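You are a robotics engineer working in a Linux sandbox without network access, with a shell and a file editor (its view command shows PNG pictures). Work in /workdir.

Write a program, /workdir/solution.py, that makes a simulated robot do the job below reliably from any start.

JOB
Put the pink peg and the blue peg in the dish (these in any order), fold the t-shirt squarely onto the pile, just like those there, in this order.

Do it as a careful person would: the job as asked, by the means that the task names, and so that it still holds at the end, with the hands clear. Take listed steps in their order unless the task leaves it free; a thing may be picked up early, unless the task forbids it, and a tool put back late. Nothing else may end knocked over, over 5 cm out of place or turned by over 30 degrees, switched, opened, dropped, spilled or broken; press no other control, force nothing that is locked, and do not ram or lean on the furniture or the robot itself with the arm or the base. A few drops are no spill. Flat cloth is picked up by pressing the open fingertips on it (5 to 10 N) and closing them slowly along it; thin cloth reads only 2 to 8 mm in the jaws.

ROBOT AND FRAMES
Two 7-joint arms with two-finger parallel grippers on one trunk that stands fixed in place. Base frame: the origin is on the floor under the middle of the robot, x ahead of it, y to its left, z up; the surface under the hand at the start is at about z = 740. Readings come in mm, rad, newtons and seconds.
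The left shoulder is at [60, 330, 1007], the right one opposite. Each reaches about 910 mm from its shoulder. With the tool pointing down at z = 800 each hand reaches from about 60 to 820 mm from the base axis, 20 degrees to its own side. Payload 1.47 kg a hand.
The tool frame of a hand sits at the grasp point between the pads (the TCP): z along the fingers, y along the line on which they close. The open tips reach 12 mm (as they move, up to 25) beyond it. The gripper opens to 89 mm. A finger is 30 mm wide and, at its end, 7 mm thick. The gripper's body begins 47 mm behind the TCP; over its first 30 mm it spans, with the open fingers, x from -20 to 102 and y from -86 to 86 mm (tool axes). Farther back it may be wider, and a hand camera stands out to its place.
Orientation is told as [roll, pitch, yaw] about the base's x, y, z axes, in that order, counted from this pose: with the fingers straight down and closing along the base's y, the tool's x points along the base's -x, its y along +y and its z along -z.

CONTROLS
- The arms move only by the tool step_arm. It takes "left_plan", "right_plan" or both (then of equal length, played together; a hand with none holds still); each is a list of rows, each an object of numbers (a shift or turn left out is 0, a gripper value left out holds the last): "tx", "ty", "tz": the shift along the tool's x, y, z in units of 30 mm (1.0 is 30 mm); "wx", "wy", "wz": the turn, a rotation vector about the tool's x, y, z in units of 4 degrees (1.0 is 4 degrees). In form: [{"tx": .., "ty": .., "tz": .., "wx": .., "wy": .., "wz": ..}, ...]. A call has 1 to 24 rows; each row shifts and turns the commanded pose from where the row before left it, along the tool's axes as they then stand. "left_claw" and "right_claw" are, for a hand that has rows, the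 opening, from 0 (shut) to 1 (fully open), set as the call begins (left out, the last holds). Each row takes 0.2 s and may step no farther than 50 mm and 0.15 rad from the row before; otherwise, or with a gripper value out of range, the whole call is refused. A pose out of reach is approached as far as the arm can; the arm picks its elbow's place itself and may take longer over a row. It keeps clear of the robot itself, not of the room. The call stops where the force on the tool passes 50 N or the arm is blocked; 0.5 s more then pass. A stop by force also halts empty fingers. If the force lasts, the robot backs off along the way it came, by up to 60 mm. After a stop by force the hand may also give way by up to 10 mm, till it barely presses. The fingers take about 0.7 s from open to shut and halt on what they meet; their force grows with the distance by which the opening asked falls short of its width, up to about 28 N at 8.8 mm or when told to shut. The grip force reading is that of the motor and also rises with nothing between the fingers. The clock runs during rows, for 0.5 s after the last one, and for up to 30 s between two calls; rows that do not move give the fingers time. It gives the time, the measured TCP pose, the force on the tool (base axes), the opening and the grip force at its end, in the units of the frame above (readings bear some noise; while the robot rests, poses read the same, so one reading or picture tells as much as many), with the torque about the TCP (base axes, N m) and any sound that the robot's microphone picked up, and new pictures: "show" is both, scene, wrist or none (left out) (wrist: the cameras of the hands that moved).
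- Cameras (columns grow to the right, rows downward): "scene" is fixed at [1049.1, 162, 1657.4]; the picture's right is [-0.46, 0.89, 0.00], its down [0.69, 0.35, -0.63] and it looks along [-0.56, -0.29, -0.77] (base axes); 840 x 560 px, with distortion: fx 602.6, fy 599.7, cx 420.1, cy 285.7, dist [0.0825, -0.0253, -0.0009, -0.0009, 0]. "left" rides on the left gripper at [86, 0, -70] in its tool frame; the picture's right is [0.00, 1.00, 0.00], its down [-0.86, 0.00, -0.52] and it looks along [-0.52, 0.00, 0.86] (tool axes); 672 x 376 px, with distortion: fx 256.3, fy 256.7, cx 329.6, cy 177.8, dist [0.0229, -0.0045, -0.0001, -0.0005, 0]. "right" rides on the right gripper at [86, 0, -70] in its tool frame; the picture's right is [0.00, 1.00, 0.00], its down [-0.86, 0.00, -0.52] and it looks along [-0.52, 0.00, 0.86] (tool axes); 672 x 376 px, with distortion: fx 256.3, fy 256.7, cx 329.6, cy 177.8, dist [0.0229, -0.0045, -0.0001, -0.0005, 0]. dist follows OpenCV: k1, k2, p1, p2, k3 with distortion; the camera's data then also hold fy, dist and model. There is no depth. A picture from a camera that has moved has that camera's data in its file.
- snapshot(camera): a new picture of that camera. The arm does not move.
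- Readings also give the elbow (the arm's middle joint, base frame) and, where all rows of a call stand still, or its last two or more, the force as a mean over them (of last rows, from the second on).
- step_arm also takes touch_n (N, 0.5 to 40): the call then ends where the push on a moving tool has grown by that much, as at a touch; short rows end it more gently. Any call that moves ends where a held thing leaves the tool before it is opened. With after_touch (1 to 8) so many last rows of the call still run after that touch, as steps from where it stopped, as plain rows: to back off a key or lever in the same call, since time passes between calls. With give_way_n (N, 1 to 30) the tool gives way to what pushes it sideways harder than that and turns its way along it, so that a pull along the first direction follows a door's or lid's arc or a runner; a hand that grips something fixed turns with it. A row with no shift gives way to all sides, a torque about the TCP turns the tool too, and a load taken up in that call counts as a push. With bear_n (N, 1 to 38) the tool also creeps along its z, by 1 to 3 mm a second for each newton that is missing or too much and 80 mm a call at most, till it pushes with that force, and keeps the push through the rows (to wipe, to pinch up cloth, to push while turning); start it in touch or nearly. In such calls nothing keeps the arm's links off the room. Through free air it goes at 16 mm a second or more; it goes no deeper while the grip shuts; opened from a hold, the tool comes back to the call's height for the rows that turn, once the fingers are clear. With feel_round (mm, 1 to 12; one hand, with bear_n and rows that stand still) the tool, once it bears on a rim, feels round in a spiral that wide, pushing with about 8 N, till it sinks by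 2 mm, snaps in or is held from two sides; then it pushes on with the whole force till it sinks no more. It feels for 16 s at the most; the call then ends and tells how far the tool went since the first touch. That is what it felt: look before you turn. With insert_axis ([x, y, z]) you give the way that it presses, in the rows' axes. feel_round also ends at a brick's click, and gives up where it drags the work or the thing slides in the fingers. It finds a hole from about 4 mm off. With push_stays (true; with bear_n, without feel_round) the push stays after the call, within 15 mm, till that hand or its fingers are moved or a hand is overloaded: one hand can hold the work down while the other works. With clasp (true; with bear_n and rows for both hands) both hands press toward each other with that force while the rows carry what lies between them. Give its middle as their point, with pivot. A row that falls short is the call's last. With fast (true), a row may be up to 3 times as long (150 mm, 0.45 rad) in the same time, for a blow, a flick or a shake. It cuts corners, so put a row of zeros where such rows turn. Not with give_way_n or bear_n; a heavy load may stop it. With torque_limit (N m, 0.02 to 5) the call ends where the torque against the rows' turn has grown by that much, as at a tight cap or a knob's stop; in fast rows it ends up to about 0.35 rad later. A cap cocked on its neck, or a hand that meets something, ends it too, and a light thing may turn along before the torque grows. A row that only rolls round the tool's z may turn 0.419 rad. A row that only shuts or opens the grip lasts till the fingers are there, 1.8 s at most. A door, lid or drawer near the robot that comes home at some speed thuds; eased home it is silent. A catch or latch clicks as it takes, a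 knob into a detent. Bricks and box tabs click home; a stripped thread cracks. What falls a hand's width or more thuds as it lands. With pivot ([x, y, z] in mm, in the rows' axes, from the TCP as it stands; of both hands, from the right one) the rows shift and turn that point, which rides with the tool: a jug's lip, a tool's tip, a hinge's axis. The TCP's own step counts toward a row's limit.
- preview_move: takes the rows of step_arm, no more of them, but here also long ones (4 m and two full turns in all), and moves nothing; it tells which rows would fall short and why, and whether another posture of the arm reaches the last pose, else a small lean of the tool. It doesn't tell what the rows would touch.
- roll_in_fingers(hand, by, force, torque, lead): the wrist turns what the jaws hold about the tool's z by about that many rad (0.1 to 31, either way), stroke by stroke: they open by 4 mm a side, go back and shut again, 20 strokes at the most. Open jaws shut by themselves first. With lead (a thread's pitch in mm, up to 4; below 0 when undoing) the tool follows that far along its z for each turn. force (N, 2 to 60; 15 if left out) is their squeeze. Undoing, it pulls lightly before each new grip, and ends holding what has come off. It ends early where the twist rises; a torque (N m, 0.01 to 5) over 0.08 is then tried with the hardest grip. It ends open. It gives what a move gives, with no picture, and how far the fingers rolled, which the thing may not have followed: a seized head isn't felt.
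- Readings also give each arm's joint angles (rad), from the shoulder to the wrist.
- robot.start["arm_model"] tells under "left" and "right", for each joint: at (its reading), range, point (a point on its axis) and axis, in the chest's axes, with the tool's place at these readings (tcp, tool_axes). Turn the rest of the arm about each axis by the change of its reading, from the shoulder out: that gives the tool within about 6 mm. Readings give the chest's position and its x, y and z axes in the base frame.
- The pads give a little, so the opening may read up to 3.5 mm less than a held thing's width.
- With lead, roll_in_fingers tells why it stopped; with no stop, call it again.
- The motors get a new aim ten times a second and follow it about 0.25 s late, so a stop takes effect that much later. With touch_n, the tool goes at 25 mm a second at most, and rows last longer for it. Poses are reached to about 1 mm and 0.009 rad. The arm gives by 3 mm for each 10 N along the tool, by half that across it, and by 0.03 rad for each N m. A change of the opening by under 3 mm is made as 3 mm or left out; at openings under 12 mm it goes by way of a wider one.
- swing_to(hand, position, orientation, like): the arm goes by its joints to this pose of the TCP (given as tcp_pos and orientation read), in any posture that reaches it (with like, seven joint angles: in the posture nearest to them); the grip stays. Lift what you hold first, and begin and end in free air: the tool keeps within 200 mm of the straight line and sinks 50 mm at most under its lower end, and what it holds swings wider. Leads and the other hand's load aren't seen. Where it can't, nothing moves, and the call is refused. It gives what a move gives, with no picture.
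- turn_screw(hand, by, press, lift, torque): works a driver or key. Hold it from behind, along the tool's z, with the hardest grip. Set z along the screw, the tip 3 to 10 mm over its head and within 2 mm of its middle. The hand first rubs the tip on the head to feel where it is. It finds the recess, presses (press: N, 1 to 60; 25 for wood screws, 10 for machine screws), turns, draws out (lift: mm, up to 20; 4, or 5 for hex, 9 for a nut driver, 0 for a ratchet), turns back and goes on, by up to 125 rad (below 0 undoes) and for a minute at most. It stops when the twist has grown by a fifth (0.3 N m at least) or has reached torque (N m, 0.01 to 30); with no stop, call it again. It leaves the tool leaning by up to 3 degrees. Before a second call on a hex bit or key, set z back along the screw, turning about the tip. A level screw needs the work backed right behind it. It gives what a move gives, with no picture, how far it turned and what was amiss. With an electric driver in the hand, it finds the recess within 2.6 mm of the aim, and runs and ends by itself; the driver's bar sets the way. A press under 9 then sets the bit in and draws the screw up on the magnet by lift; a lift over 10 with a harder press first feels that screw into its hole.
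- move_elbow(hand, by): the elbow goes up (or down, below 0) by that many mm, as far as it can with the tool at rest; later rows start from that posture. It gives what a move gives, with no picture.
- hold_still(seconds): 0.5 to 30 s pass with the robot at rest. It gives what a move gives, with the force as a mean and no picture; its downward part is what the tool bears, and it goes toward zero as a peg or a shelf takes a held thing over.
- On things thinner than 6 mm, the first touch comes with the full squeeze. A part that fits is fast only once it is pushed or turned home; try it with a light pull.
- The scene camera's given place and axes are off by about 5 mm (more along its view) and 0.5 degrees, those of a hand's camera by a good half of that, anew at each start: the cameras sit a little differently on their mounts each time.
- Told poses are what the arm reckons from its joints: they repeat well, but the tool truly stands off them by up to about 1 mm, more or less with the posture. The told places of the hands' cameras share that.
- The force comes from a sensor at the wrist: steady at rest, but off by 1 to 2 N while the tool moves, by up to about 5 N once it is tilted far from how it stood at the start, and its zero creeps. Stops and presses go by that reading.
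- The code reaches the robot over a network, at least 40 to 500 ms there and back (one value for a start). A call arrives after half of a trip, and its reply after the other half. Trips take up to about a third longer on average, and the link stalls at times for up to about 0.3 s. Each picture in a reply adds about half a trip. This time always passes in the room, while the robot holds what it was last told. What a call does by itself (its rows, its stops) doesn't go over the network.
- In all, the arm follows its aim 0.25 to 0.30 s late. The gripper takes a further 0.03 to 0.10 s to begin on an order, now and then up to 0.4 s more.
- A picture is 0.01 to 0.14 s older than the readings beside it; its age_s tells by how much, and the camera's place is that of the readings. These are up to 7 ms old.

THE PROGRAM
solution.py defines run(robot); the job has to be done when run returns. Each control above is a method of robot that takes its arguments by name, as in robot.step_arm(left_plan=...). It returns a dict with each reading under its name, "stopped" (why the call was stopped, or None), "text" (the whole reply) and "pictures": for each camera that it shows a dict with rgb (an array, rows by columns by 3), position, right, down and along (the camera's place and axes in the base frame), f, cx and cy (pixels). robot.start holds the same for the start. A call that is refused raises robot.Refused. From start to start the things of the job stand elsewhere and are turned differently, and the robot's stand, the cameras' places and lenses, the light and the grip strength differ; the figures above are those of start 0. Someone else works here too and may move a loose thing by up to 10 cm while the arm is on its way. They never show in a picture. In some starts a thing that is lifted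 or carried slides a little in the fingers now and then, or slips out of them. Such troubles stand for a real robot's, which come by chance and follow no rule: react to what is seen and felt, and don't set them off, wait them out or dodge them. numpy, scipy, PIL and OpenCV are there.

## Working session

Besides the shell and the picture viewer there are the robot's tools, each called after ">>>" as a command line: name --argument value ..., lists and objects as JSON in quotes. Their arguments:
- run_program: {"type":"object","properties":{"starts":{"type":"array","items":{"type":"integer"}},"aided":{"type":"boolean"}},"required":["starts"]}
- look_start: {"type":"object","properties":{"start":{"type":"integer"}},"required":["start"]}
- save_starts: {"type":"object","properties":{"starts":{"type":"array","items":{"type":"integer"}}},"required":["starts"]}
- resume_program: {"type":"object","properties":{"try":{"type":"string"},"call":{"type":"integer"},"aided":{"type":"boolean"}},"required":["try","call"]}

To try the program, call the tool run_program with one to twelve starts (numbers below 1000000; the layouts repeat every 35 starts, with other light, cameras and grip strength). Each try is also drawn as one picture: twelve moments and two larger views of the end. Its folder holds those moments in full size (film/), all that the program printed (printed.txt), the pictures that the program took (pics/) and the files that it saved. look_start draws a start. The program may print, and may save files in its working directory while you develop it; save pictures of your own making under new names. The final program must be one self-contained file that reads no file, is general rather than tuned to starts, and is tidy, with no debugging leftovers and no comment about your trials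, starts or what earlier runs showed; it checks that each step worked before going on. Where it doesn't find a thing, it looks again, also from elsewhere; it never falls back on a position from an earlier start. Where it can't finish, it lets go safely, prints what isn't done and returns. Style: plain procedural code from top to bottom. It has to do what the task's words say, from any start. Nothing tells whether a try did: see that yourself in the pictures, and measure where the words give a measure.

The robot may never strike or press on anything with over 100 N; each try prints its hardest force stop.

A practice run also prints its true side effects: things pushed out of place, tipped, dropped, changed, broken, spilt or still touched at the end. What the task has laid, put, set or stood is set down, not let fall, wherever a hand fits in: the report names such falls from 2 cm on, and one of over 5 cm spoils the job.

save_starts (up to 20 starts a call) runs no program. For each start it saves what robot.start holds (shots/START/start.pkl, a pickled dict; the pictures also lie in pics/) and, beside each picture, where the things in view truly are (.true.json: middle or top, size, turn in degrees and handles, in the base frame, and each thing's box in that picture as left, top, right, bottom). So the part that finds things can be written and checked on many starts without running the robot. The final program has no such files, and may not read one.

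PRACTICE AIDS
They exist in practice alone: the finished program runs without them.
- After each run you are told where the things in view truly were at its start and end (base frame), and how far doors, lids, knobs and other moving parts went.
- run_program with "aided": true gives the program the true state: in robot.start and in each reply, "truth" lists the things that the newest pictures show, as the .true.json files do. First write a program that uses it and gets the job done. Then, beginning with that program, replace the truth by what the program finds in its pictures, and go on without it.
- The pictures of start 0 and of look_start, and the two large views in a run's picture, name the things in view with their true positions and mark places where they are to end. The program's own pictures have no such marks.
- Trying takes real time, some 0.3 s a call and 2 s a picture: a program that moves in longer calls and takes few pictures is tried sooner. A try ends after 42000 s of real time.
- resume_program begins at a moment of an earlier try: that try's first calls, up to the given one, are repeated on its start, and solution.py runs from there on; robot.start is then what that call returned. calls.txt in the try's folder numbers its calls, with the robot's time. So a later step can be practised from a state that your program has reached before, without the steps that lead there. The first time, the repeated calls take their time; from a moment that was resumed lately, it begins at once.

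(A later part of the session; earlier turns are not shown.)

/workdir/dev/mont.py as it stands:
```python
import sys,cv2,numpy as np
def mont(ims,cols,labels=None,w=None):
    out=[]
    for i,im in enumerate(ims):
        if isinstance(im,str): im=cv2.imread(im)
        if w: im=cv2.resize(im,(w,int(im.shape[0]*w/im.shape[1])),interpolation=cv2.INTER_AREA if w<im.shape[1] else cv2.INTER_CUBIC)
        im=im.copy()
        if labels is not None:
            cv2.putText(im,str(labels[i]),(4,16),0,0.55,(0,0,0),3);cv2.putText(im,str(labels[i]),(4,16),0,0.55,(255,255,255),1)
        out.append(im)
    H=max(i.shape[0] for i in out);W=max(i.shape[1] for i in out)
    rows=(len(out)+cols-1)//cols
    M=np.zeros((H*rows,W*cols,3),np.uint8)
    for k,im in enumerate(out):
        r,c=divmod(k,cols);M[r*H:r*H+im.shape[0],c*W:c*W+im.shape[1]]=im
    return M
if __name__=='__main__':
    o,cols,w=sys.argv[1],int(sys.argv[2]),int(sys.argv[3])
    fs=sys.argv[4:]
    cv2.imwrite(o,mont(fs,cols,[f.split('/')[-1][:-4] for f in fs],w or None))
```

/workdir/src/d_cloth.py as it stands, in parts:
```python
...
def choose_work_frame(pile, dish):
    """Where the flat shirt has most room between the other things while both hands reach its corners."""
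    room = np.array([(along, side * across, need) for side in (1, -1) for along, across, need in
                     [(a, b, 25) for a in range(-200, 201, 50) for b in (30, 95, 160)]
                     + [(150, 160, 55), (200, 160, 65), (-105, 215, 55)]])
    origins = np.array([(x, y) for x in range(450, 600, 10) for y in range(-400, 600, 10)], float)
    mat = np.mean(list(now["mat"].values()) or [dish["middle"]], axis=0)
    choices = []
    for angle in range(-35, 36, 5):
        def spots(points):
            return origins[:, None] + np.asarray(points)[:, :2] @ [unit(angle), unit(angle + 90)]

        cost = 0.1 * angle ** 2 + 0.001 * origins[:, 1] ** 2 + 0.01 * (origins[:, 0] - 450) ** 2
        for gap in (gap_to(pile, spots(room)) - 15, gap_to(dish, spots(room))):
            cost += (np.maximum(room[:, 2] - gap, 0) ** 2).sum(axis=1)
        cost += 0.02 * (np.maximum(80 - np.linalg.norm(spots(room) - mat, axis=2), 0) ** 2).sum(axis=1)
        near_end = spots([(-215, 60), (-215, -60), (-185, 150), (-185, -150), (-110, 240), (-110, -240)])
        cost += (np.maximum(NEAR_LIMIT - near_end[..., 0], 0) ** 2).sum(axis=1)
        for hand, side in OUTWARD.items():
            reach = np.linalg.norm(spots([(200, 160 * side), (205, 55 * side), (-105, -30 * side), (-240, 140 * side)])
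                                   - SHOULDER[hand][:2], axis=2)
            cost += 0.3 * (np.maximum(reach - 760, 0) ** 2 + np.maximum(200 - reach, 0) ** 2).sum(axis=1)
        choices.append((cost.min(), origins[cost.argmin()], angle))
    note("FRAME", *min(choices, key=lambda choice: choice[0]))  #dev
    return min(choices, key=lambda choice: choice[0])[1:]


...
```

```bash
cd /workdir; for s in 0 3 14 19 26 31; do echo "=== $s"; grep -E "SHORT|REFUSED|DY|FRAME|  J |stopped|block" runs/009_start$s/log.txt | cut -c1-260; done
```

```text
=== 0
FRAME 17.2 [480.0, 20.0] 0
   J [0.278, -0.211, -0.024, 2.717, 0.003, 0.632, 1.82] [0.33, -0.173, 0.049, 2.681, 0.003, 0.628, 1.951]
   J [0.243, 0.63, 0.038, 1.384, -0.023, 1.129, 1.855] [0.34, 0.686, -0.012, 1.293, 0.012, 1.169, 1.895]
   J [0.63, -0.14, 0.194, 2.679, 0.047, 0.602, 2.353] [0.716, -0.045, 0.175, 2.574, 0.016, 0.609, 2.45]
DY 0 [351.8, -369.2] 8.3
   J [1.227, 0.885, 0.119, 1.131, -0.105, 1.134, 3.068] [0.03, -0.593, -0.62, 2.902, -0.417, 0.916, 1.227]
=== 3
FRAME 19.0 [480.0, -100.0] 0
   J [0.48, -0.061, 0.089, 2.553, 0.007, 0.648, 2.133] [0.11, -0.257, -0.094, 2.752, -0.044, 0.646, 1.627]
   J [0.456, 0.822, -0.019, 1.063, 0.014, 1.257, 2.011] [0.141, 0.565, 0.009, 1.487, -0.009, 1.093, 1.723]
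   J [0.85, 0.143, 0.155, 2.346, -0.035, 0.651, 2.602] [0.461, -0.332, 0.192, 2.859, 0.105, 0.614, 2.128]
DY 0 [380.9, -493.4] -3.7
   J [1.281, 1.044, 0.0, 0.951, 0.002, 0.798, 2.789] [-0.195, -0.37, -0.646, 2.786, -0.353, 0.684, 1.107]
=== 14
FRAME 62.1 [490.0, -190.0] 10
   J [0.693, 0.094, 0.131, 2.372, -0.024, 0.679, 2.59] [-0.073, -0.049, -0.187, 2.538, -0.019, 0.651, 1.155]
   J [0.527, 0.902, 0.005, 0.923, 0.002, 1.325, 2.278] [0.054, 0.668, 0.003, 1.319, -0.007, 1.159, 1.457]
   J [1.016, 0.442, 0.115, 1.906, -0.063, 0.791, 2.909] [0.208, -0.445, -0.01, 2.948, -0.007, 0.641, 1.599]
DY 100 [348.2, -588.2] -11.3
   J [1.262, 0.997, 0.028, 1.018, -0.035, 0.815, 2.665] [-0.36, -0.461, -0.501, 2.873, -0.332, 0.709, 1.211]
=== 19
FRAME 82.2 [480.0, -190.0] 5
   J [0.689, 0.091, 0.103, 2.381, -0.019, 0.668, 2.466] [-0.063, -0.147, -0.208, 2.642, -0.049, 0.646, 1.258]
   J [0.562, 0.883, -0.026, 0.965, 0.026, 1.246, 2.197] [0.033, 0.581, -0.012, 1.461, 0.01, 1.101, 1.504]
   J [0.993, 0.4, 0.136, 1.972, -0.07, 0.773, 2.826] [0.237, -0.475, 0.042, 2.953, 0.03, 0.703, 1.733]
DY 30 [408.8, -578.1] 18.8
   J [1.016, 1.363, 0.613, 0.803, -1.255, 0.257, -2.4] [-0.305, 0.021, -0.564, 2.459, 0.023, 0.658, 0.358]
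=== 26
FRAME 104.6 [490.0, 220.0] -20
   J [-0.079, 0.108, -0.237, 2.358, 0.047, 0.677, 0.867] [0.775, 0.168, 0.188, 2.281, -0.056, 0.691, 2.929]
   J [0.07, 0.737, -0.002, 1.208, 0.002, 1.197, 1.288] [0.805, 0.794, -0.405, 1.15, 0.3, 1.255, 2.339]
   J [0.082, -0.396, -0.119, 2.904, -0.082, 0.634, 1.262] [1.215, 0.616, -0.059, 1.613, 0.049, 0.915, 3.06]
DY 0 [329.6, -107.9] 9.5
   J [0.56, 0.091, 0.621, 2.393, -0.086, 0.675, 2.983] [0.693, -0.496, -0.016, 2.913, -0.016, 0.852, 2.098]
=== 31
FRAME 128.6 [490.0, -260.0] 20
   J [0.902, 0.257, 0.11, 2.147, -0.037, 0.737, 2.96] [-0.199, 0.15, -0.208, 2.3, 0.058, 0.695, 0.771]
   J [0.918, 0.958, -0.639, 0.946, 0.525, 1.375, 2.321] [0.031, 0.73, -0.045, 1.22, 0.03, 1.197, 1.208]
   J [1.278, 0.754, -0.117, 1.391, 0.096, 1.004, 3.061] [-0.031, -0.38, -0.157, 2.897, -0.101, 0.623, 1.124]
DY 0 [376.4, 58.2] -22.9
   J [0.606, -0.319, 0.009, 2.808, -0.002, 0.649, 1.787] [0.911, 0.063, 0.164, 2.412, -0.012, 0.67, 3.054]
```

```bash
cd /workdir; cat src/z_exp8.py; cat dev/frames.py; cat dev/fake.py; cat dev/sheet.py; cat build.sh
```

```text
LAY=[5,12,21,7,15,13,20,30,4,18,32,0]
def frame():
    t=true('red t-shirt'); oc=np.array(t['own_corners'])[:,:2]; N=np.array(t['neck'][:2])
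    note('TRUE',np.array(t['own_corners']).astype(int),t['neck'],t['lies_open'],t['top_z'])
    H=sorted(oc[:2],key=lambda p:-p[1]); Sl=sorted(oc[2:],key=lambda p:-p[1])
    v=unit(bearing(H[0]-H[1])); u=np.array([-v[1],v[0]])
    return (H[0]+H[1])/2,u,v,N,H,Sl
def peek(tag,xy):
    shot=look('right' if xy[1]<60 else 'left',xy,470); cv2.imwrite('x_'+tag+'.png',cv2.flip(cv2.transpose(flatten(shot,shot['rgb'].astype('f4'),745)[int((xy[1]+1000-330)/2):int((xy[1]+1000+330)/2),:320]),-1)[...,::-1]); note('PEEK',tag); return shot
def run(robot):
    now.update(robot=robot, reading=robot.start, dish=np.array([480.0, 400.0]))
    now.update(n=0, truth={t["name"]: t for t in robot.start.get("truth") or []})  #dev
    k=LAY.index(start_no()%35)
    put_peg_in_dish("pink", 13.5), put_peg_in_dish("blue", -13.5)
    dish=search(see_dish,now['dish']); pile=search(see_pile,(480,-400))
    pl=pile['outline'][:,1].max()+12; dr=dish['outline'][:,1].min()
    yc=min(pl+260,dr-180); note('YC',yc,pl,dr)
    shirt=search(see_shirt,(700,pile['middle'][1]-80))
    B,A=far_corners(shirt['outline']); xy,pointing=corner_grip(shirt['outline'],B); note('B',B,A,pointing)
    pinch({'right':(xy,pointing)})
    G=np.array([580,min(-30,dr-110)]); zd=[860,900][k%2]
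    carry({'right':[[*(xy+[0,30]),zd-30],[max(xy[0],620),(xy[1]+G[1])/2,zd-20],[*(G+[10,-40]),790],[*G,750]]})
    let_go(['right'],opening=50)
    shirt=see_shirt(peek('1drag',(620,G[1]-160))); frame()
    o=shirt['outline']; B=o[np.argmax(o@unit(100))]; A=o[np.argmax(o@unit(-50))]; note('BA',B,A)
    U='aaabbbccddee'[k]
    if U=='e':
        N=np.array(true('red t-shirt')['neck'][:2]); d=unit(bearing(B-A)-15); inn=np.array([-d[1],d[0]])
        pinch({'left':(N+75*d+8*inn,bearing(d)),'right':(N-65*d+8*inn,bearing(-d))})
        hd={'left':90,'right':-90}
        carry(pair_route([pair(N,70,950),pair([630,yc],70,1210),pair([700,yc],72,1210),pair([660,yc],72,1120),pair([340,yc],72,810),pair([250,yc],72,752)]),hd)
        let_go(OUTWARD,(-15,0))
    else:
        pinch({'left':corner_grip(o,B),'right':corner_grip(o,A)})
        stretch_and_lay(yc,385)
        peek('2F',(480,yc)); Hc,u,v,N,H,Sl=frame()
        hd={'left':bearing(v),'right':bearing(-v)}
        if U=='d':
            pinch({h:(Hc+s*140*v+10*u,hd[h]) for h,s in OUTWARD.items()})
            carry(pair_route([pair([520,yc],140,900),pair([330,yc],142,1190),pair([300,yc],142,1190),pair([330,yc],142,1110),pair([580,yc],142,830),pair([660,yc],142,752)]),{'left':90,'right':-90})
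            let_go(OUTWARD,(20,0))
        else:
            inset,op,push,press={'a':(16,30,2,0.7),'b':(30,24,2,0.7),'c':(32,30,3,2)}[U]
            pinch({h:(N+s*100*v+inset*u,hd[h]) for h,s in OUTWARD.items()},op,push,press)
            goal=Hc+u*(410-inset+25)
            turn_over({h:goal+s*100*v for h,s in OUTWARD.items()},rise=0.7)
            let_go(OUTWARD,25*u)
    peek('3flat',(450,yc)); Hc,u,v,N,H,Sl=frame()
    if length(N-Hc)<340: print('not flat'); return
    mode=k%3
    for h,s in (('right',-1),('left',1)):
        i=0 if s>0 else 1
        if s>0: Sl=frame()[5]
        mirror=lambda p:p-2*((p-Hc)@v-s*93)*v
        hem=Hc+s*150*v+18*u; sl=Sl[i]
        hdg=bearing(-u)
        if mode==0:
            pinch({h:(sl,hdg),OTHER[h]:(hem,hdg)})
            turn_over({h:mirror(sl),OTHER[h]:mirror(hem)})
            let_go(OUTWARD,-s*20*v)
        else:
            for p in ([hem,sl] if mode==1 else [sl,hem]):
                pinch({h:(p,hdg)}); turn_over({h:mirror(p)}); let_go([h],-s*20*v)
                if s<0 and p is (hem if mode==1 else sl): peek('4a',(450,yc))
        peek('4'+h,(450,yc))
    Hc2,_,_,N,H,Sl=frame()
    shirt=see_shirt(picture('right' if yc<60 else 'left')); o=shirt['outline']
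    u=unit(shirt['axis']); u=-u if u[0]>0 else u; v=np.array([u[1],-u[0]]); c=shirt['middle']; L=shirt['long']; note('STRIP',c,L,shirt['short'],shirt['axis'])
    hd={'left':bearing(v),'right':bearing(-v)}
    hem=c-u*L/2; top=c+u*L/2
    pinch({h:(hem+s*65*v+10*u,hd[h]) for h,s in OUTWARD.items()})
    turn_over({h:top-u*(2*226-L+12)+s*65*v for h,s in OUTWARD.items()},rest=12)
    let_go(OUTWARD,25*u)
    shirt=see_shirt(peek('5packet',(400,yc))); frame(); o=shirt['outline']
    note('PACKET',shirt['middle'],shirt['long'],shirt['short'],shirt['axis'])
    c=shirt['middle']; edge=c+u*((o-c)@u).min()
    pile=see_pile(look('right',pile['middle'],380)); a=wrap(2*pile['axis'])/2; f=unit(a); near=pile['middle']-f*114.5
    prof=[(300,270),(280,205),(215,175),(70,50),(14,20)]
    if k%4==3:
        pinch({'right':(edge+12*u,hd['right'])},above=30)
        carry({'right':[[*(edge+60*u),900],[*(edge+100*u),1060],[*(near+f*300),1060]]+[[*(near+f*d),782+z] for d,z in prof]},{'right':a-90},step=35)
        let_go(['right'],-25*f,44)
    else:
        pinch({h:(edge+s*62*v+12*u,hd[h]) for h,s in OUTWARD.items()},above=30)
        carry(pair_route([pair(edge+60*u,62,900,bearing(v)),pair(edge+100*u,62,1060,bearing(v))]),step=35)
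        carry(pair_route([pair(near+f*300,62,1060,a+90)]+[pair(near+f*d,62,782+z,a+90) for d,z in prof]),{'left':a+90,'right':a-90},step=35)
        let_go(OUTWARD,-25*f,44)
    peek('6end',pile['middle']+[40,0]); frame()
import sys;sys.path.insert(0,'/workdir');sys.path.insert(0,'/workdir/dev')
import os;os.chdir('/tmp')
import solution as S,numpy as np,pickle,cv2
from mont import mont
from col import things
ims=[]
for i in map(int,sys.argv[1:]):
    T=things(i);y=T['folded yellow t-shirt'];pile=dict(middle=np.array(y['centre'][:2]),axis=y['yaw']+90,long=220,short=182)
    if 'dish' in T: dish=dict(middle=np.array(T['dish']['centre'][:2]),axis=T['dish']['yaw'],long=150,short=90)
    else: t=T['line dish'];dish=dict(middle=np.array(t['top'][:2]),axis=t['yaw'],long=150,short=90)
    S.now['mat']={c:np.array(T[c+' peg']['centre'][:2]) for c in('pink','blue')}
    F=S.choose_work_frame(pile,dish)
    im=np.full((220,400,3),255,'u1');P=lambda p:(int((900-p[1])/4),int((880-p[0])/4))
    def poly(f,pts,c): cv2.polylines(im,[np.array([P(S.place_in(f,a,b)) for a,b in pts])],True,c,1,cv2.LINE_AA)
    for t,c in((pile,(0,160,200)),(dish,(0,160,0))): poly((t['middle'],t['axis']),[(a*t['long']/2,b*t['short']/2) for a,b in((1,1),(1,-1),(-1,-1),(-1,1))],c)
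    cv2.circle(im,P(np.mean(list(S.now['mat'].values()),0)),20,(50,80,120))
    h=[(212,160),(-60,160),(-45,190),(-105,243),(-185,150),(-212,58)];poly(F,h+[(a,-b) for a,b in h[::-1]],(0,0,255))
    for s in S.SHOULDER.values(): cv2.circle(im,P(s),12,0)
    cv2.putText(im,f"{i} {F[0].astype(int)} {F[1]}",(5,15),0,.5,0);ims.append(im)
cv2.imwrite('/workdir/viz/a.jpg',mont(ims,5,None,300))
# kinematic stand-in to catch python errors before a long run
import sys,pickle,os,numpy as np,json
sys.path.insert(0,'/workdir');sys.path.insert(0,'/workdir/dev')
from scipy.spatial.transform import Rotation as Rot
R0=np.diag([-1.,1.,-1.])
class Fake:
    class Refused(Exception): pass
    def __init__(s,i):
        s.start=pickle.load(open(f'/workdir/shots/{i}/start.pkl','rb')); s.r=dict(s.start); s.t=0
        from col import things
        s.start['truth']=list(things(i).values())
        s.R={h:Rot.from_euler('xyz',s.r[h+'_orientation']).as_matrix()@R0 for h in('left','right')}
        s.p={h:np.array(s.r[h+'_tcp_pos'],float) for h in s.R}
    def step_arm(s,**k):
        s.r=dict(s.r); s.r['stopped']=None; s.r['pictures']={}; s.r['truth']=[]
        for h in s.R:
            rows=k.get(h+'_plan')
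            if not rows: continue
            assert len(rows)<=24
            for row in rows:
                t=np.array([row.get(a,0) for a in('tx','ty','tz')])*30; w=np.radians(np.array([row.get(a,0) for a in('wx','wy','wz')])*4)
                m=3 if k.get('fast') else 1
                assert np.linalg.norm(t)<=50*m and np.linalg.norm(w)<=0.15*m,(t,w)
                s.p[h]=s.p[h]+s.R[h]@t; s.R[h]=s.R[h]@Rot.from_rotvec(w).as_matrix()
            if h+'_claw' in k: assert 0<=k[h+'_claw']<=1; s.r[h+'_gripper_width']=max(k[h+'_claw']*89,4)
            s.r[h+'_tcp_pos']=s.p[h].tolist(); s.r[h+'_orientation']=Rot.from_matrix(s.R[h]@R0).as_euler('xyz').tolist()
            import solution as S
            z=s.R[h][:,2]; lean=np.degrees(np.arccos(np.clip(-z[2],-1,1)))*S.unit(S.bearing(z)); hd=S.bearing((S.tilt(lean).T@s.R[h])[:,0])
            q=list(s.r[h+'_joint angles']); q[6]=np.radians(S.wrap(hd-S.bearing(s.p[h]-S.SHOULDER[h])))*S.OUTWARD[h]; s.r[h+'_joint angles']=q
            n=len(rows)
        s.t+=n*.2+.5; s.r['t']=s.t
        return s.r
    def swing_to(s,hand,position,orientation,like):
        s.r=dict(s.r); s.p[hand]=np.array(position); s.R[hand]=Rot.from_euler('xyz',orientation).as_matrix()@R0
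        s.r[hand+'_tcp_pos']=position; s.r[hand+'_orientation']=orientation; s.r[hand+'_joint angles']=like; s.r['stopped']=None
        assert np.isfinite(like).all(); return s.r
    def snapshot(s,camera): return {'pictures':{camera:s.start['pictures']['scene']}}
    def hold_still(s,seconds): return s.r
if __name__=='__main__':
    import solution as S
    for i in map(int,sys.argv[1:]):
        d=f'/tmp/fake_start{i}'; os.makedirs(d,exist_ok=True); os.chdir(d); open('log.txt','w')
        S.now.clear()
        if hasattr(S,'frame'):
            S.put_peg_in_dish=lambda *a:True
            f0=S.frame
            def fr():
                S.now['truth']['red t-shirt'].update(own_corners=[[660,160,742],[660,-160,742],[350,-230,742],[350,230,742]],neck=[260,0,742]); return f0()
            S.frame=fr
        S.run(Fake(i)); print(i,'ok',S.now['reading']['t'])
        if hasattr(S,'frame'): S.frame=f0
import sys,glob,os;sys.path.insert(0,'/workdir/dev')
from mont import *
# sheet.py out run w cols tags starts...
out,run,w,cols,tags=sys.argv[1],sys.argv[2],int(sys.argv[3]),int(sys.argv[4]),sys.argv[5].split(',')
starts=sys.argv[6:] or sorted([d.split('start')[-1] for d in glob.glob(f'/workdir/runs/{run}_start*')],key=int)
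ims=[];lab=[]
for s in starts:
    for t in tags:
        f=sorted(glob.glob(f'/workdir/runs/{run}_start{s}/x_{t}*.png'))
        ims.append(cv2.imread(f[0]) if f else np.zeros((320,330,3),'u1'));lab.append(f'{s} {t}')
cv2.imwrite(f'/workdir/viz/{out}.jpg',mont(ims,cols,lab,w))
#!/bin/bash
# build.sh parts... -> solution.py (dev build)
cat "$@" > /workdir/solution.py && python -m py_compile /workdir/solution.py && echo built
```

View /workdir/start0/pics/000_scene.png

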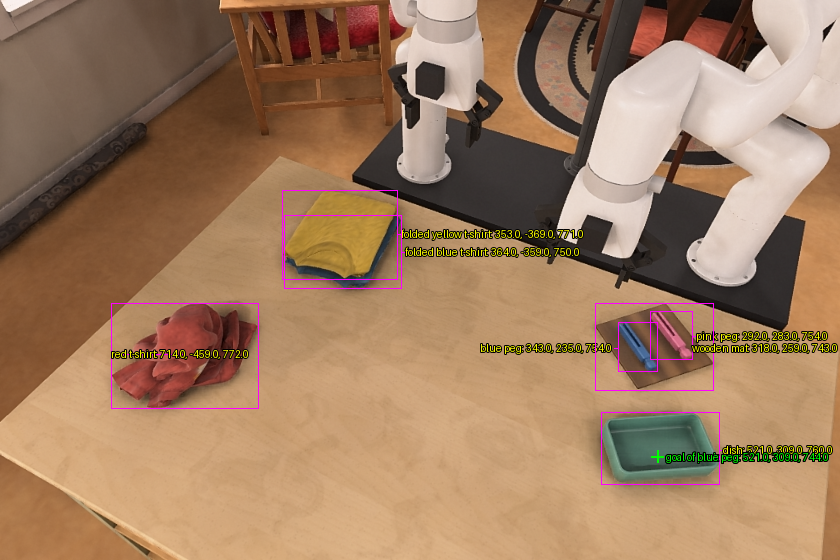

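```bash
cd /workdir; ls runs/008_start18; python dev/sheet.py a 008 260 7 1drag,2F,3flat,4right,4left,5packet,6end 18 20 4 30; cat dev/mont.py dev/col.py; cat shots/0/pics/*scene.true.json | head -c 2500
```

```text
calls.txt
film
film.png
log.txt
pics
printed.txt
solution.py
x_1drag.png
x_2F.png
x_3flat.png
x_4left.png
x_4right.png
x_5packet.png
x_6end.png
import sys,cv2,numpy as np
def mont(ims,cols,labels=None,w=None):
    out=[]
    for i,im in enumerate(ims):
        if isinstance(im,str): im=cv2.imread(im)
        if w: im=cv2.resize(im,(w,int(im.shape[0]*w/im.shape[1])),interpolation=cv2.INTER_AREA if w<im.shape[1] else cv2.INTER_CUBIC)
        im=im.copy()
        if labels is not None:
            cv2.putText(im,str(labels[i]),(4,16),0,0.55,(0,0,0),3);cv2.putText(im,str(labels[i]),(4,16),0,0.55,(255,255,255),1)
        out.append(im)
    H=max(i.shape[0] for i in out);W=max(i.shape[1] for i in out)
    rows=(len(out)+cols-1)//cols
    M=np.zeros((H*rows,W*cols,3),np.uint8)
    for k,im in enumerate(out):
        r,c=divmod(k,cols);M[r*H:r*H+im.shape[0],c*W:c*W+im.shape[1]]=im
    return M
if __name__=='__main__':
    o,cols,w=sys.argv[1],int(sys.argv[2]),int(sys.argv[3])
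    fs=sys.argv[4:]
    cv2.imwrite(o,mont(fs,cols,[f.split('/')[-1][:-4] for f in fs],w or None))
import sys;sys.path.insert(0,'/workdir/dev')
from geo import *
import pickle
def things(i):
    T={}
    for c in ['left','right','scene']:
        for t in json.load(open(f'/workdir/shots/{i}/pics/000_{c}.true.json'))['things']: T[t['name']]=t
    return T
if __name__=='__main__':
    D={}
    for i in range(40):
        T=things(i);d=pickle.load(open(f'shots/{i}/start.pkl','rb'))
        for cn,cam in d['pictures'].items():
            im=np.log(cv2.GaussianBlur(cam['rgb'].astype('f4'),(0,0),0.8)+6)
            def at(P):
                u,v=proj(cam,np.array(P,float))
                if not(3<u<im.shape[1]-3 and 3<v<(im.shape[0]-3 if cn=='scene' else 215)): return None
                c=im[int(v+.5),int(u+.5)];return np.array([c[0]-c[1],c[2]-c[1],c[1]])
            y=T['folded yellow t-shirt']['centre']
            ref=[at([x,y[1]+dy,740]) for x in (300,400,500,600,700) for dy in (200,300,400)];ref=[r for r in ref if r is not None]
            if len(ref)<3: continue
            ref=np.median(ref,0);D.setdefault('ref',[]).append(ref)
            pts={'yellow':[y[0],y[1],782],'red':np.add(T['red t-shirt']['centre'],[0,0,50]),'dish':T['line dish']['top']}
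            for k in('pink peg','blue peg'):
                if k in T:
                    a=np.radians(T[k]['yaw']);pts[k]=np.add(T[k]['centre'],[30*np.cos(a),30*np.sin(a),3])
            if 'wooden mat' in T: pts['mat']=T['wooden mat']['centre']
            for k,P in pts.items():
                c=at(P)
                if c is not None: D.setdefault(k,[]).append(c-ref)
    for k,v in D.items():
        print(k,len(v),np.round(np.percentile(v,[3,15,50,85,97],axis=0).T,2).tolist())
{"time_s": 0.0, "things": [{"name": "pink peg", "centre": [292.0, 283.0, 754.0], "size": [100.0, 16.0, 16.0], "yaw": -133.0, "tilt": 0, "foot_top_z": [746.0, 762.0], "box": [650, 311, 692, 359]}, {"name": "line dish", "top": [521.0, 309.0, 744.0], "size": [142.0, 82.0], "yaw": -58.0}, {"name": "blue peg", "centre": [343.0, 235.0, 754.0], "size": [100.0, 16.0, 16.0], "yaw": -133.0, "tilt": 0, "foot_top_z": [746.0, 762.0], "box": [618, 322, 657, 371]}, {"name": "red t-shirt", "centre": [714.0, -459.0, 772.0], "corners": [[601.0, -454.0, 744.0], [805.0, -548.0, 748.0], [822.0, -459.0, 742.0], [609.0, -397.0, 743.0]], "top_z": 851.0, "own_corners": [[643.0, -495.0, 741.0], [706.0, -459.0, 741.0], [799.0, -530.0, 741.0], [633.0, -411.0, 741.0]], "lies_open": 0.21, "neck": [800.0, -446.0, 745.0], "box": [111, 303, 258, 408]}, {"name": "dish", "centre": [521.0, 309.0, 760.0], "size": [150.0, 90.0, 40.0], "yaw": -58.0, "tilt": 0, "foot_top_z": [740.0, 780.0], "box": [601, 412, 719, 484]}, {"name": "wooden mat", "centre": [318.0, 259.0, 743.0], "size": [140.0, 150.0, 6.0], "yaw": -133.0, "tilt": 0, "foot_top_z": [740.0, 746.0], "box": [595, 303, 713, 390]}, {"name": "folded yellow t-shirt", "centre": [353.0, -369.0, 771.0], "size": [189.0, 229.0, 21.0], "yaw": -82.0, "tilt": 0, "foot_top_z": [761.0,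 782.0], "box": [282, 190, 397, 279]}, {"name": "folded blue t-shirt", "centre": [364.0, -359.0, 750.0], "size": [189.0, 229.0, 21.0], "yaw": -85.0, "tilt": 0, "foot_top_z": [738.0, 762.0], "box": [284, 215, 401, 288]}]}
```

View /workdir/viz/a.jpg

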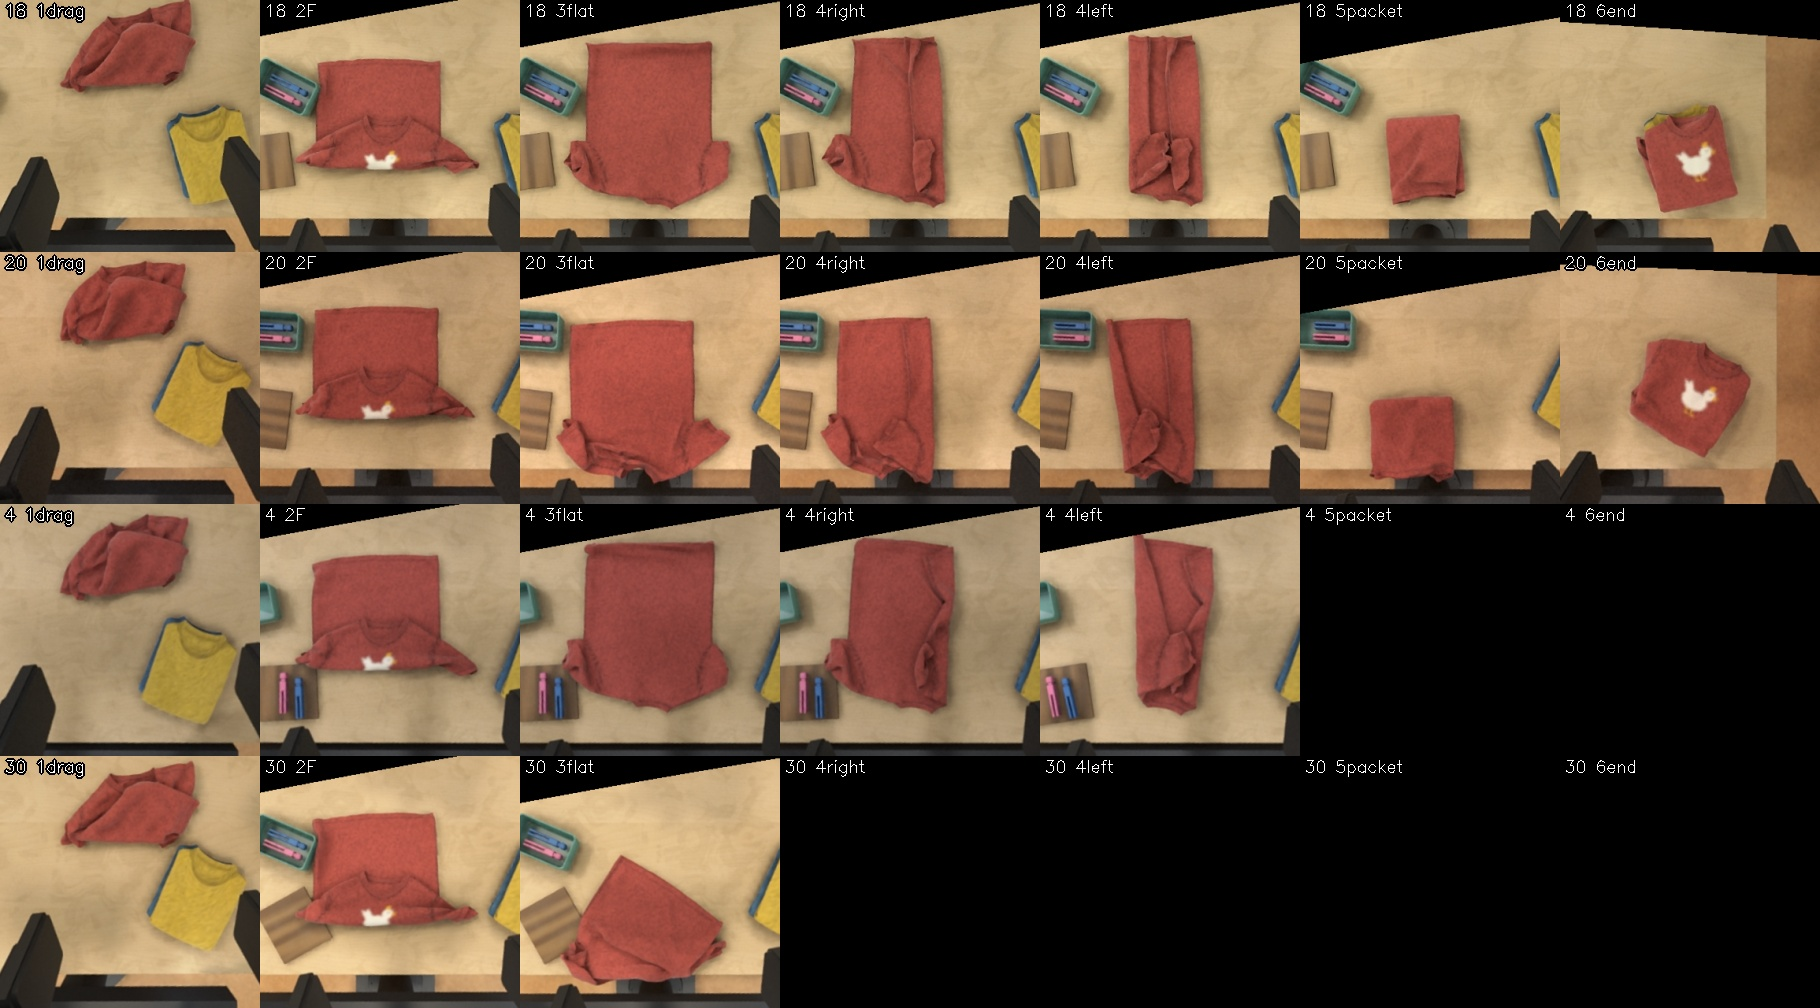

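```bash
cd /workdir; python - <<'E'
import re
s=open('src/d_cloth.py').read()
s=s.replace('''    mat = np.mean(''','''    origins = origins[(origins[:, 1] - pile["middle"][1]) * (dish["middle"][1] - pile["middle"][1]) > 0]
    mat = np.mean(''')
s=s.replace("range(-400, 600, 10)","range(-400, 700, 10)")
open('src/d_cloth.py','w').write(s)
E
./build.sh src/a_motion.py src/b_see.py src/c_pegs.py src/d_cloth.py src/z_dry.py; python dev/frames.py 8 29 31 6 26 25 34 14 19 3 9 10 17 30 32; tail -15 /tmp/log.txt
```

```text
built
FRAME 1087.1 [490.0, 320.0] -25
FRAME 1691.3 [480.0, 330.0] -20
FRAME 3375.9 [490.0, 360.0] -30
FRAME 192.3 [480.0, 240.0] -15
FRAME 104.4 [490.0, 220.0] -20
FRAME 339.6 [490.0, 170.0] -10
FRAME 58.4 [490.0, 180.0] -10
FRAME 62.1 [490.0, -190.0] 10
FRAME 88.3 [480.0, -190.0] 5
FRAME 19.0 [480.0, -100.0] 0
FRAME 153.3 [490.0, -130.0] -10
FRAME 15.7 [480.0, -60.0] 0
FRAME 12.6 [480.0, -60.0] 0
FRAME 87.9 [490.0, 20.0] -15
FRAME 253.8 [500.0, -70.0] -15
```

View /workdir/viz/a.jpg

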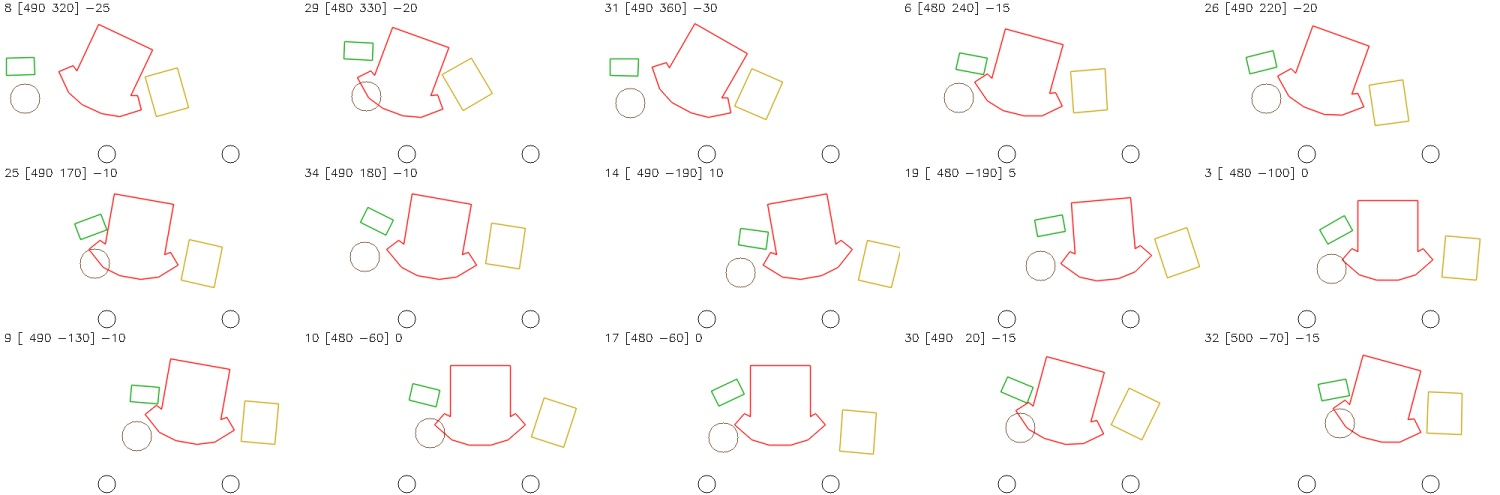

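```bash
cd /workdir; python dev/sheet.py a 008 620 3 2F,3flat,4right,4left,5packet,6end 18; grep -E "TRUE|STRIP|PACKET|BA|half|HALF" runs/008_start18/log.txt | cut -c1-220; grep -n "stretch_and_lay" -A32 runs/008_start18/solution.py | head -50
```

```text
TRUE [[581, -288, 742], [665, -297, 742], [779, -343, 749], [582, -36, 756]] [752.0, -191.0, 742.0] 0.4 803.0
BA [572.0, -16.0] [788.0, -340.0]
HALF 229
TRUE [[630, 162, 748], [635, -151, 742], [378, -244, 746], [381, 199, 765]] [486.0, -18.0, 746.0] 0.6 780.0
TRUE [[680, 141, 754], [683, -178, 744], [366, -182, 741], [375, 173, 754]] [270.0, -31.0, 746.0] 0.9 769.0
TRUE [[689, 125, 754], [678, -48, 763], [362, -49, 749], [388, 178, 753]] [276.0, -36.0, 742.0] 0.7 772.0
TRUE [[695, 34, 756], [683, -38, 766], [365, -45, 749], [389, -28, 772]] [280.0, -30.0, 742.0] 0.5 784.0
STRIP [483.1, -10.1] 432.9 188.1 0.3
TRUE [[275, 29, 743], [300, -41, 743], [387, -45, 749], [389, -27, 766]] [303.0, -36.0, 741.0] 0.3 778.0
PACKET [386.1, -9.4] 218.4 191.4 4.5
TRUE [[437, -273, 781], [469, -397, 786], [397, -429, 808], [397, -410, 794]] [485.0, -406.0, 783.0] 0.3 818.0
509:def stretch_and_lay(centre_y, end_x):
510-    """Lifts the cloth by both hands, draws it taut and lays it down toward the robot."""
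511-    tips = {hand: tips_of(hand) for hand in OUTWARD}
512-    middle = (tips["left"] + tips["right"])[:2] / 2
513-    half = min(length(tips["left"] - tips["right"]) / 2, 185)
514-    headings = {"left": 90, "right": -90}
515-    hang = np.array([630, centre_y])
516-    carry(pair_route([pair(middle, half, TABLE + 170, bearing(tips["left"] - tips["right"])),
517-                      pair((middle + hang) / 2, half, TABLE + 400), pair(hang, 185, TABLE + 410)]), headings)
518-    half = 185
519-    tension = lambda: (force_on("right")[1] - force_on("left")[1]) / 2
520-    slack = tension()
521-    while holds_cloth(OUTWARD) and half < 270 and tension() < slack + 1.0:
522-        stride = 15 if tension() < slack + 0.35 and half < 210 else 7
523-        move({hand: pose_of(hand) + [0, side * stride, 0, 0, 0, 0] for hand, side in OUTWARD.items()})
524-        half += stride
525-    note("HALF", half)  #dev
526-    half -= 6
527-    carry(pair_route([pair([end_x + dx, centre_y], half, TABLE + dz)
528-                      for dx, dz in ((390, 370), (340, 290), (100, 65), (0, 12))]), headings)
529-    let_go(OUTWARD, opening=50)
530-
531-
532-LAY=[5,12,21,7,15,13,20,30,4,18,32,0]
533-def frame():
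534-    t=true('red t-shirt'); oc=np.array(t['own_corners'])[:,:2]; N=np.array(t['neck'][:2])
535-    note('TRUE',np.array(t['own_corners']).astype(int),t['neck'],t['lies_open'],t['top_z'])
536-    H=sorted(oc[:2],key=lambda p:-p[1]); Sl=sorted(oc[2:],key=lambda p:-p[1])
537-    v=unit(bearing(H[0]-H[1])); u=np.array([-v[1],v[0]])
538-    return (H[0]+H[1])/2,u,v,N,H,Sl
539-def peek(tag,xy):
540-    shot=look('right' if xy[1]<60 else 'left',xy,470); cv2.imwrite('x_'+tag+'.png',cv2.flip(cv2.transpose(flatten(shot,shot['rgb'].astype('f4'),745)[int((xy[1]+1000-330)/2):int((xy[1]+1000+330)/2),:320]),-1)[...,::-1]); note('PEEK',tag); return shot
541-def run(robot):
--
566:        stretch_and_lay(yc,385)
567-        peek('2F',(480,yc)); Hc,u,v,N,H,Sl=frame()
568-        hd={'left':bearing(v),'right':bearing(-v)}
569-        if U=='d':
570-            pinch({h:(Hc+s*140*v+10*u,hd[h]) for h,s in OUTWARD.items()})
571-            carry(pair_route([pair([520,yc],140,900),pair([330,yc],142,1190),pair([300,yc],142,1190),pair([330,yc],142,1110),pair([580,yc],142,830),pair([660,yc],142,752)]),{'left':90,'right':-90})
572-            let_go(OUTWARD,(20,0))
573-        else:
574-            inset,op,push,press={'a':(16,30,2,0.7),'b':(30,24,2,0.7),'c':(32,30,3,2)}[U]
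575-            pinch({h:(N+s*100*v+inset*u,hd[h]) for h,s in OUTWARD.items()},op,push,press)
576-            goal=Hc+u*(410-inset+25)
577-            turn_over({h:goal+s*100*v for h,s in OUTWARD.items()},rise=0.7)
578-            let_go(OUTWARD,25*u)
579-    peek('3flat',(450,yc)); Hc,u,v,N,H,Sl=frame()
580-    if length(N-Hc)<340: print('not flat'); return
581-    mode=k%3
```

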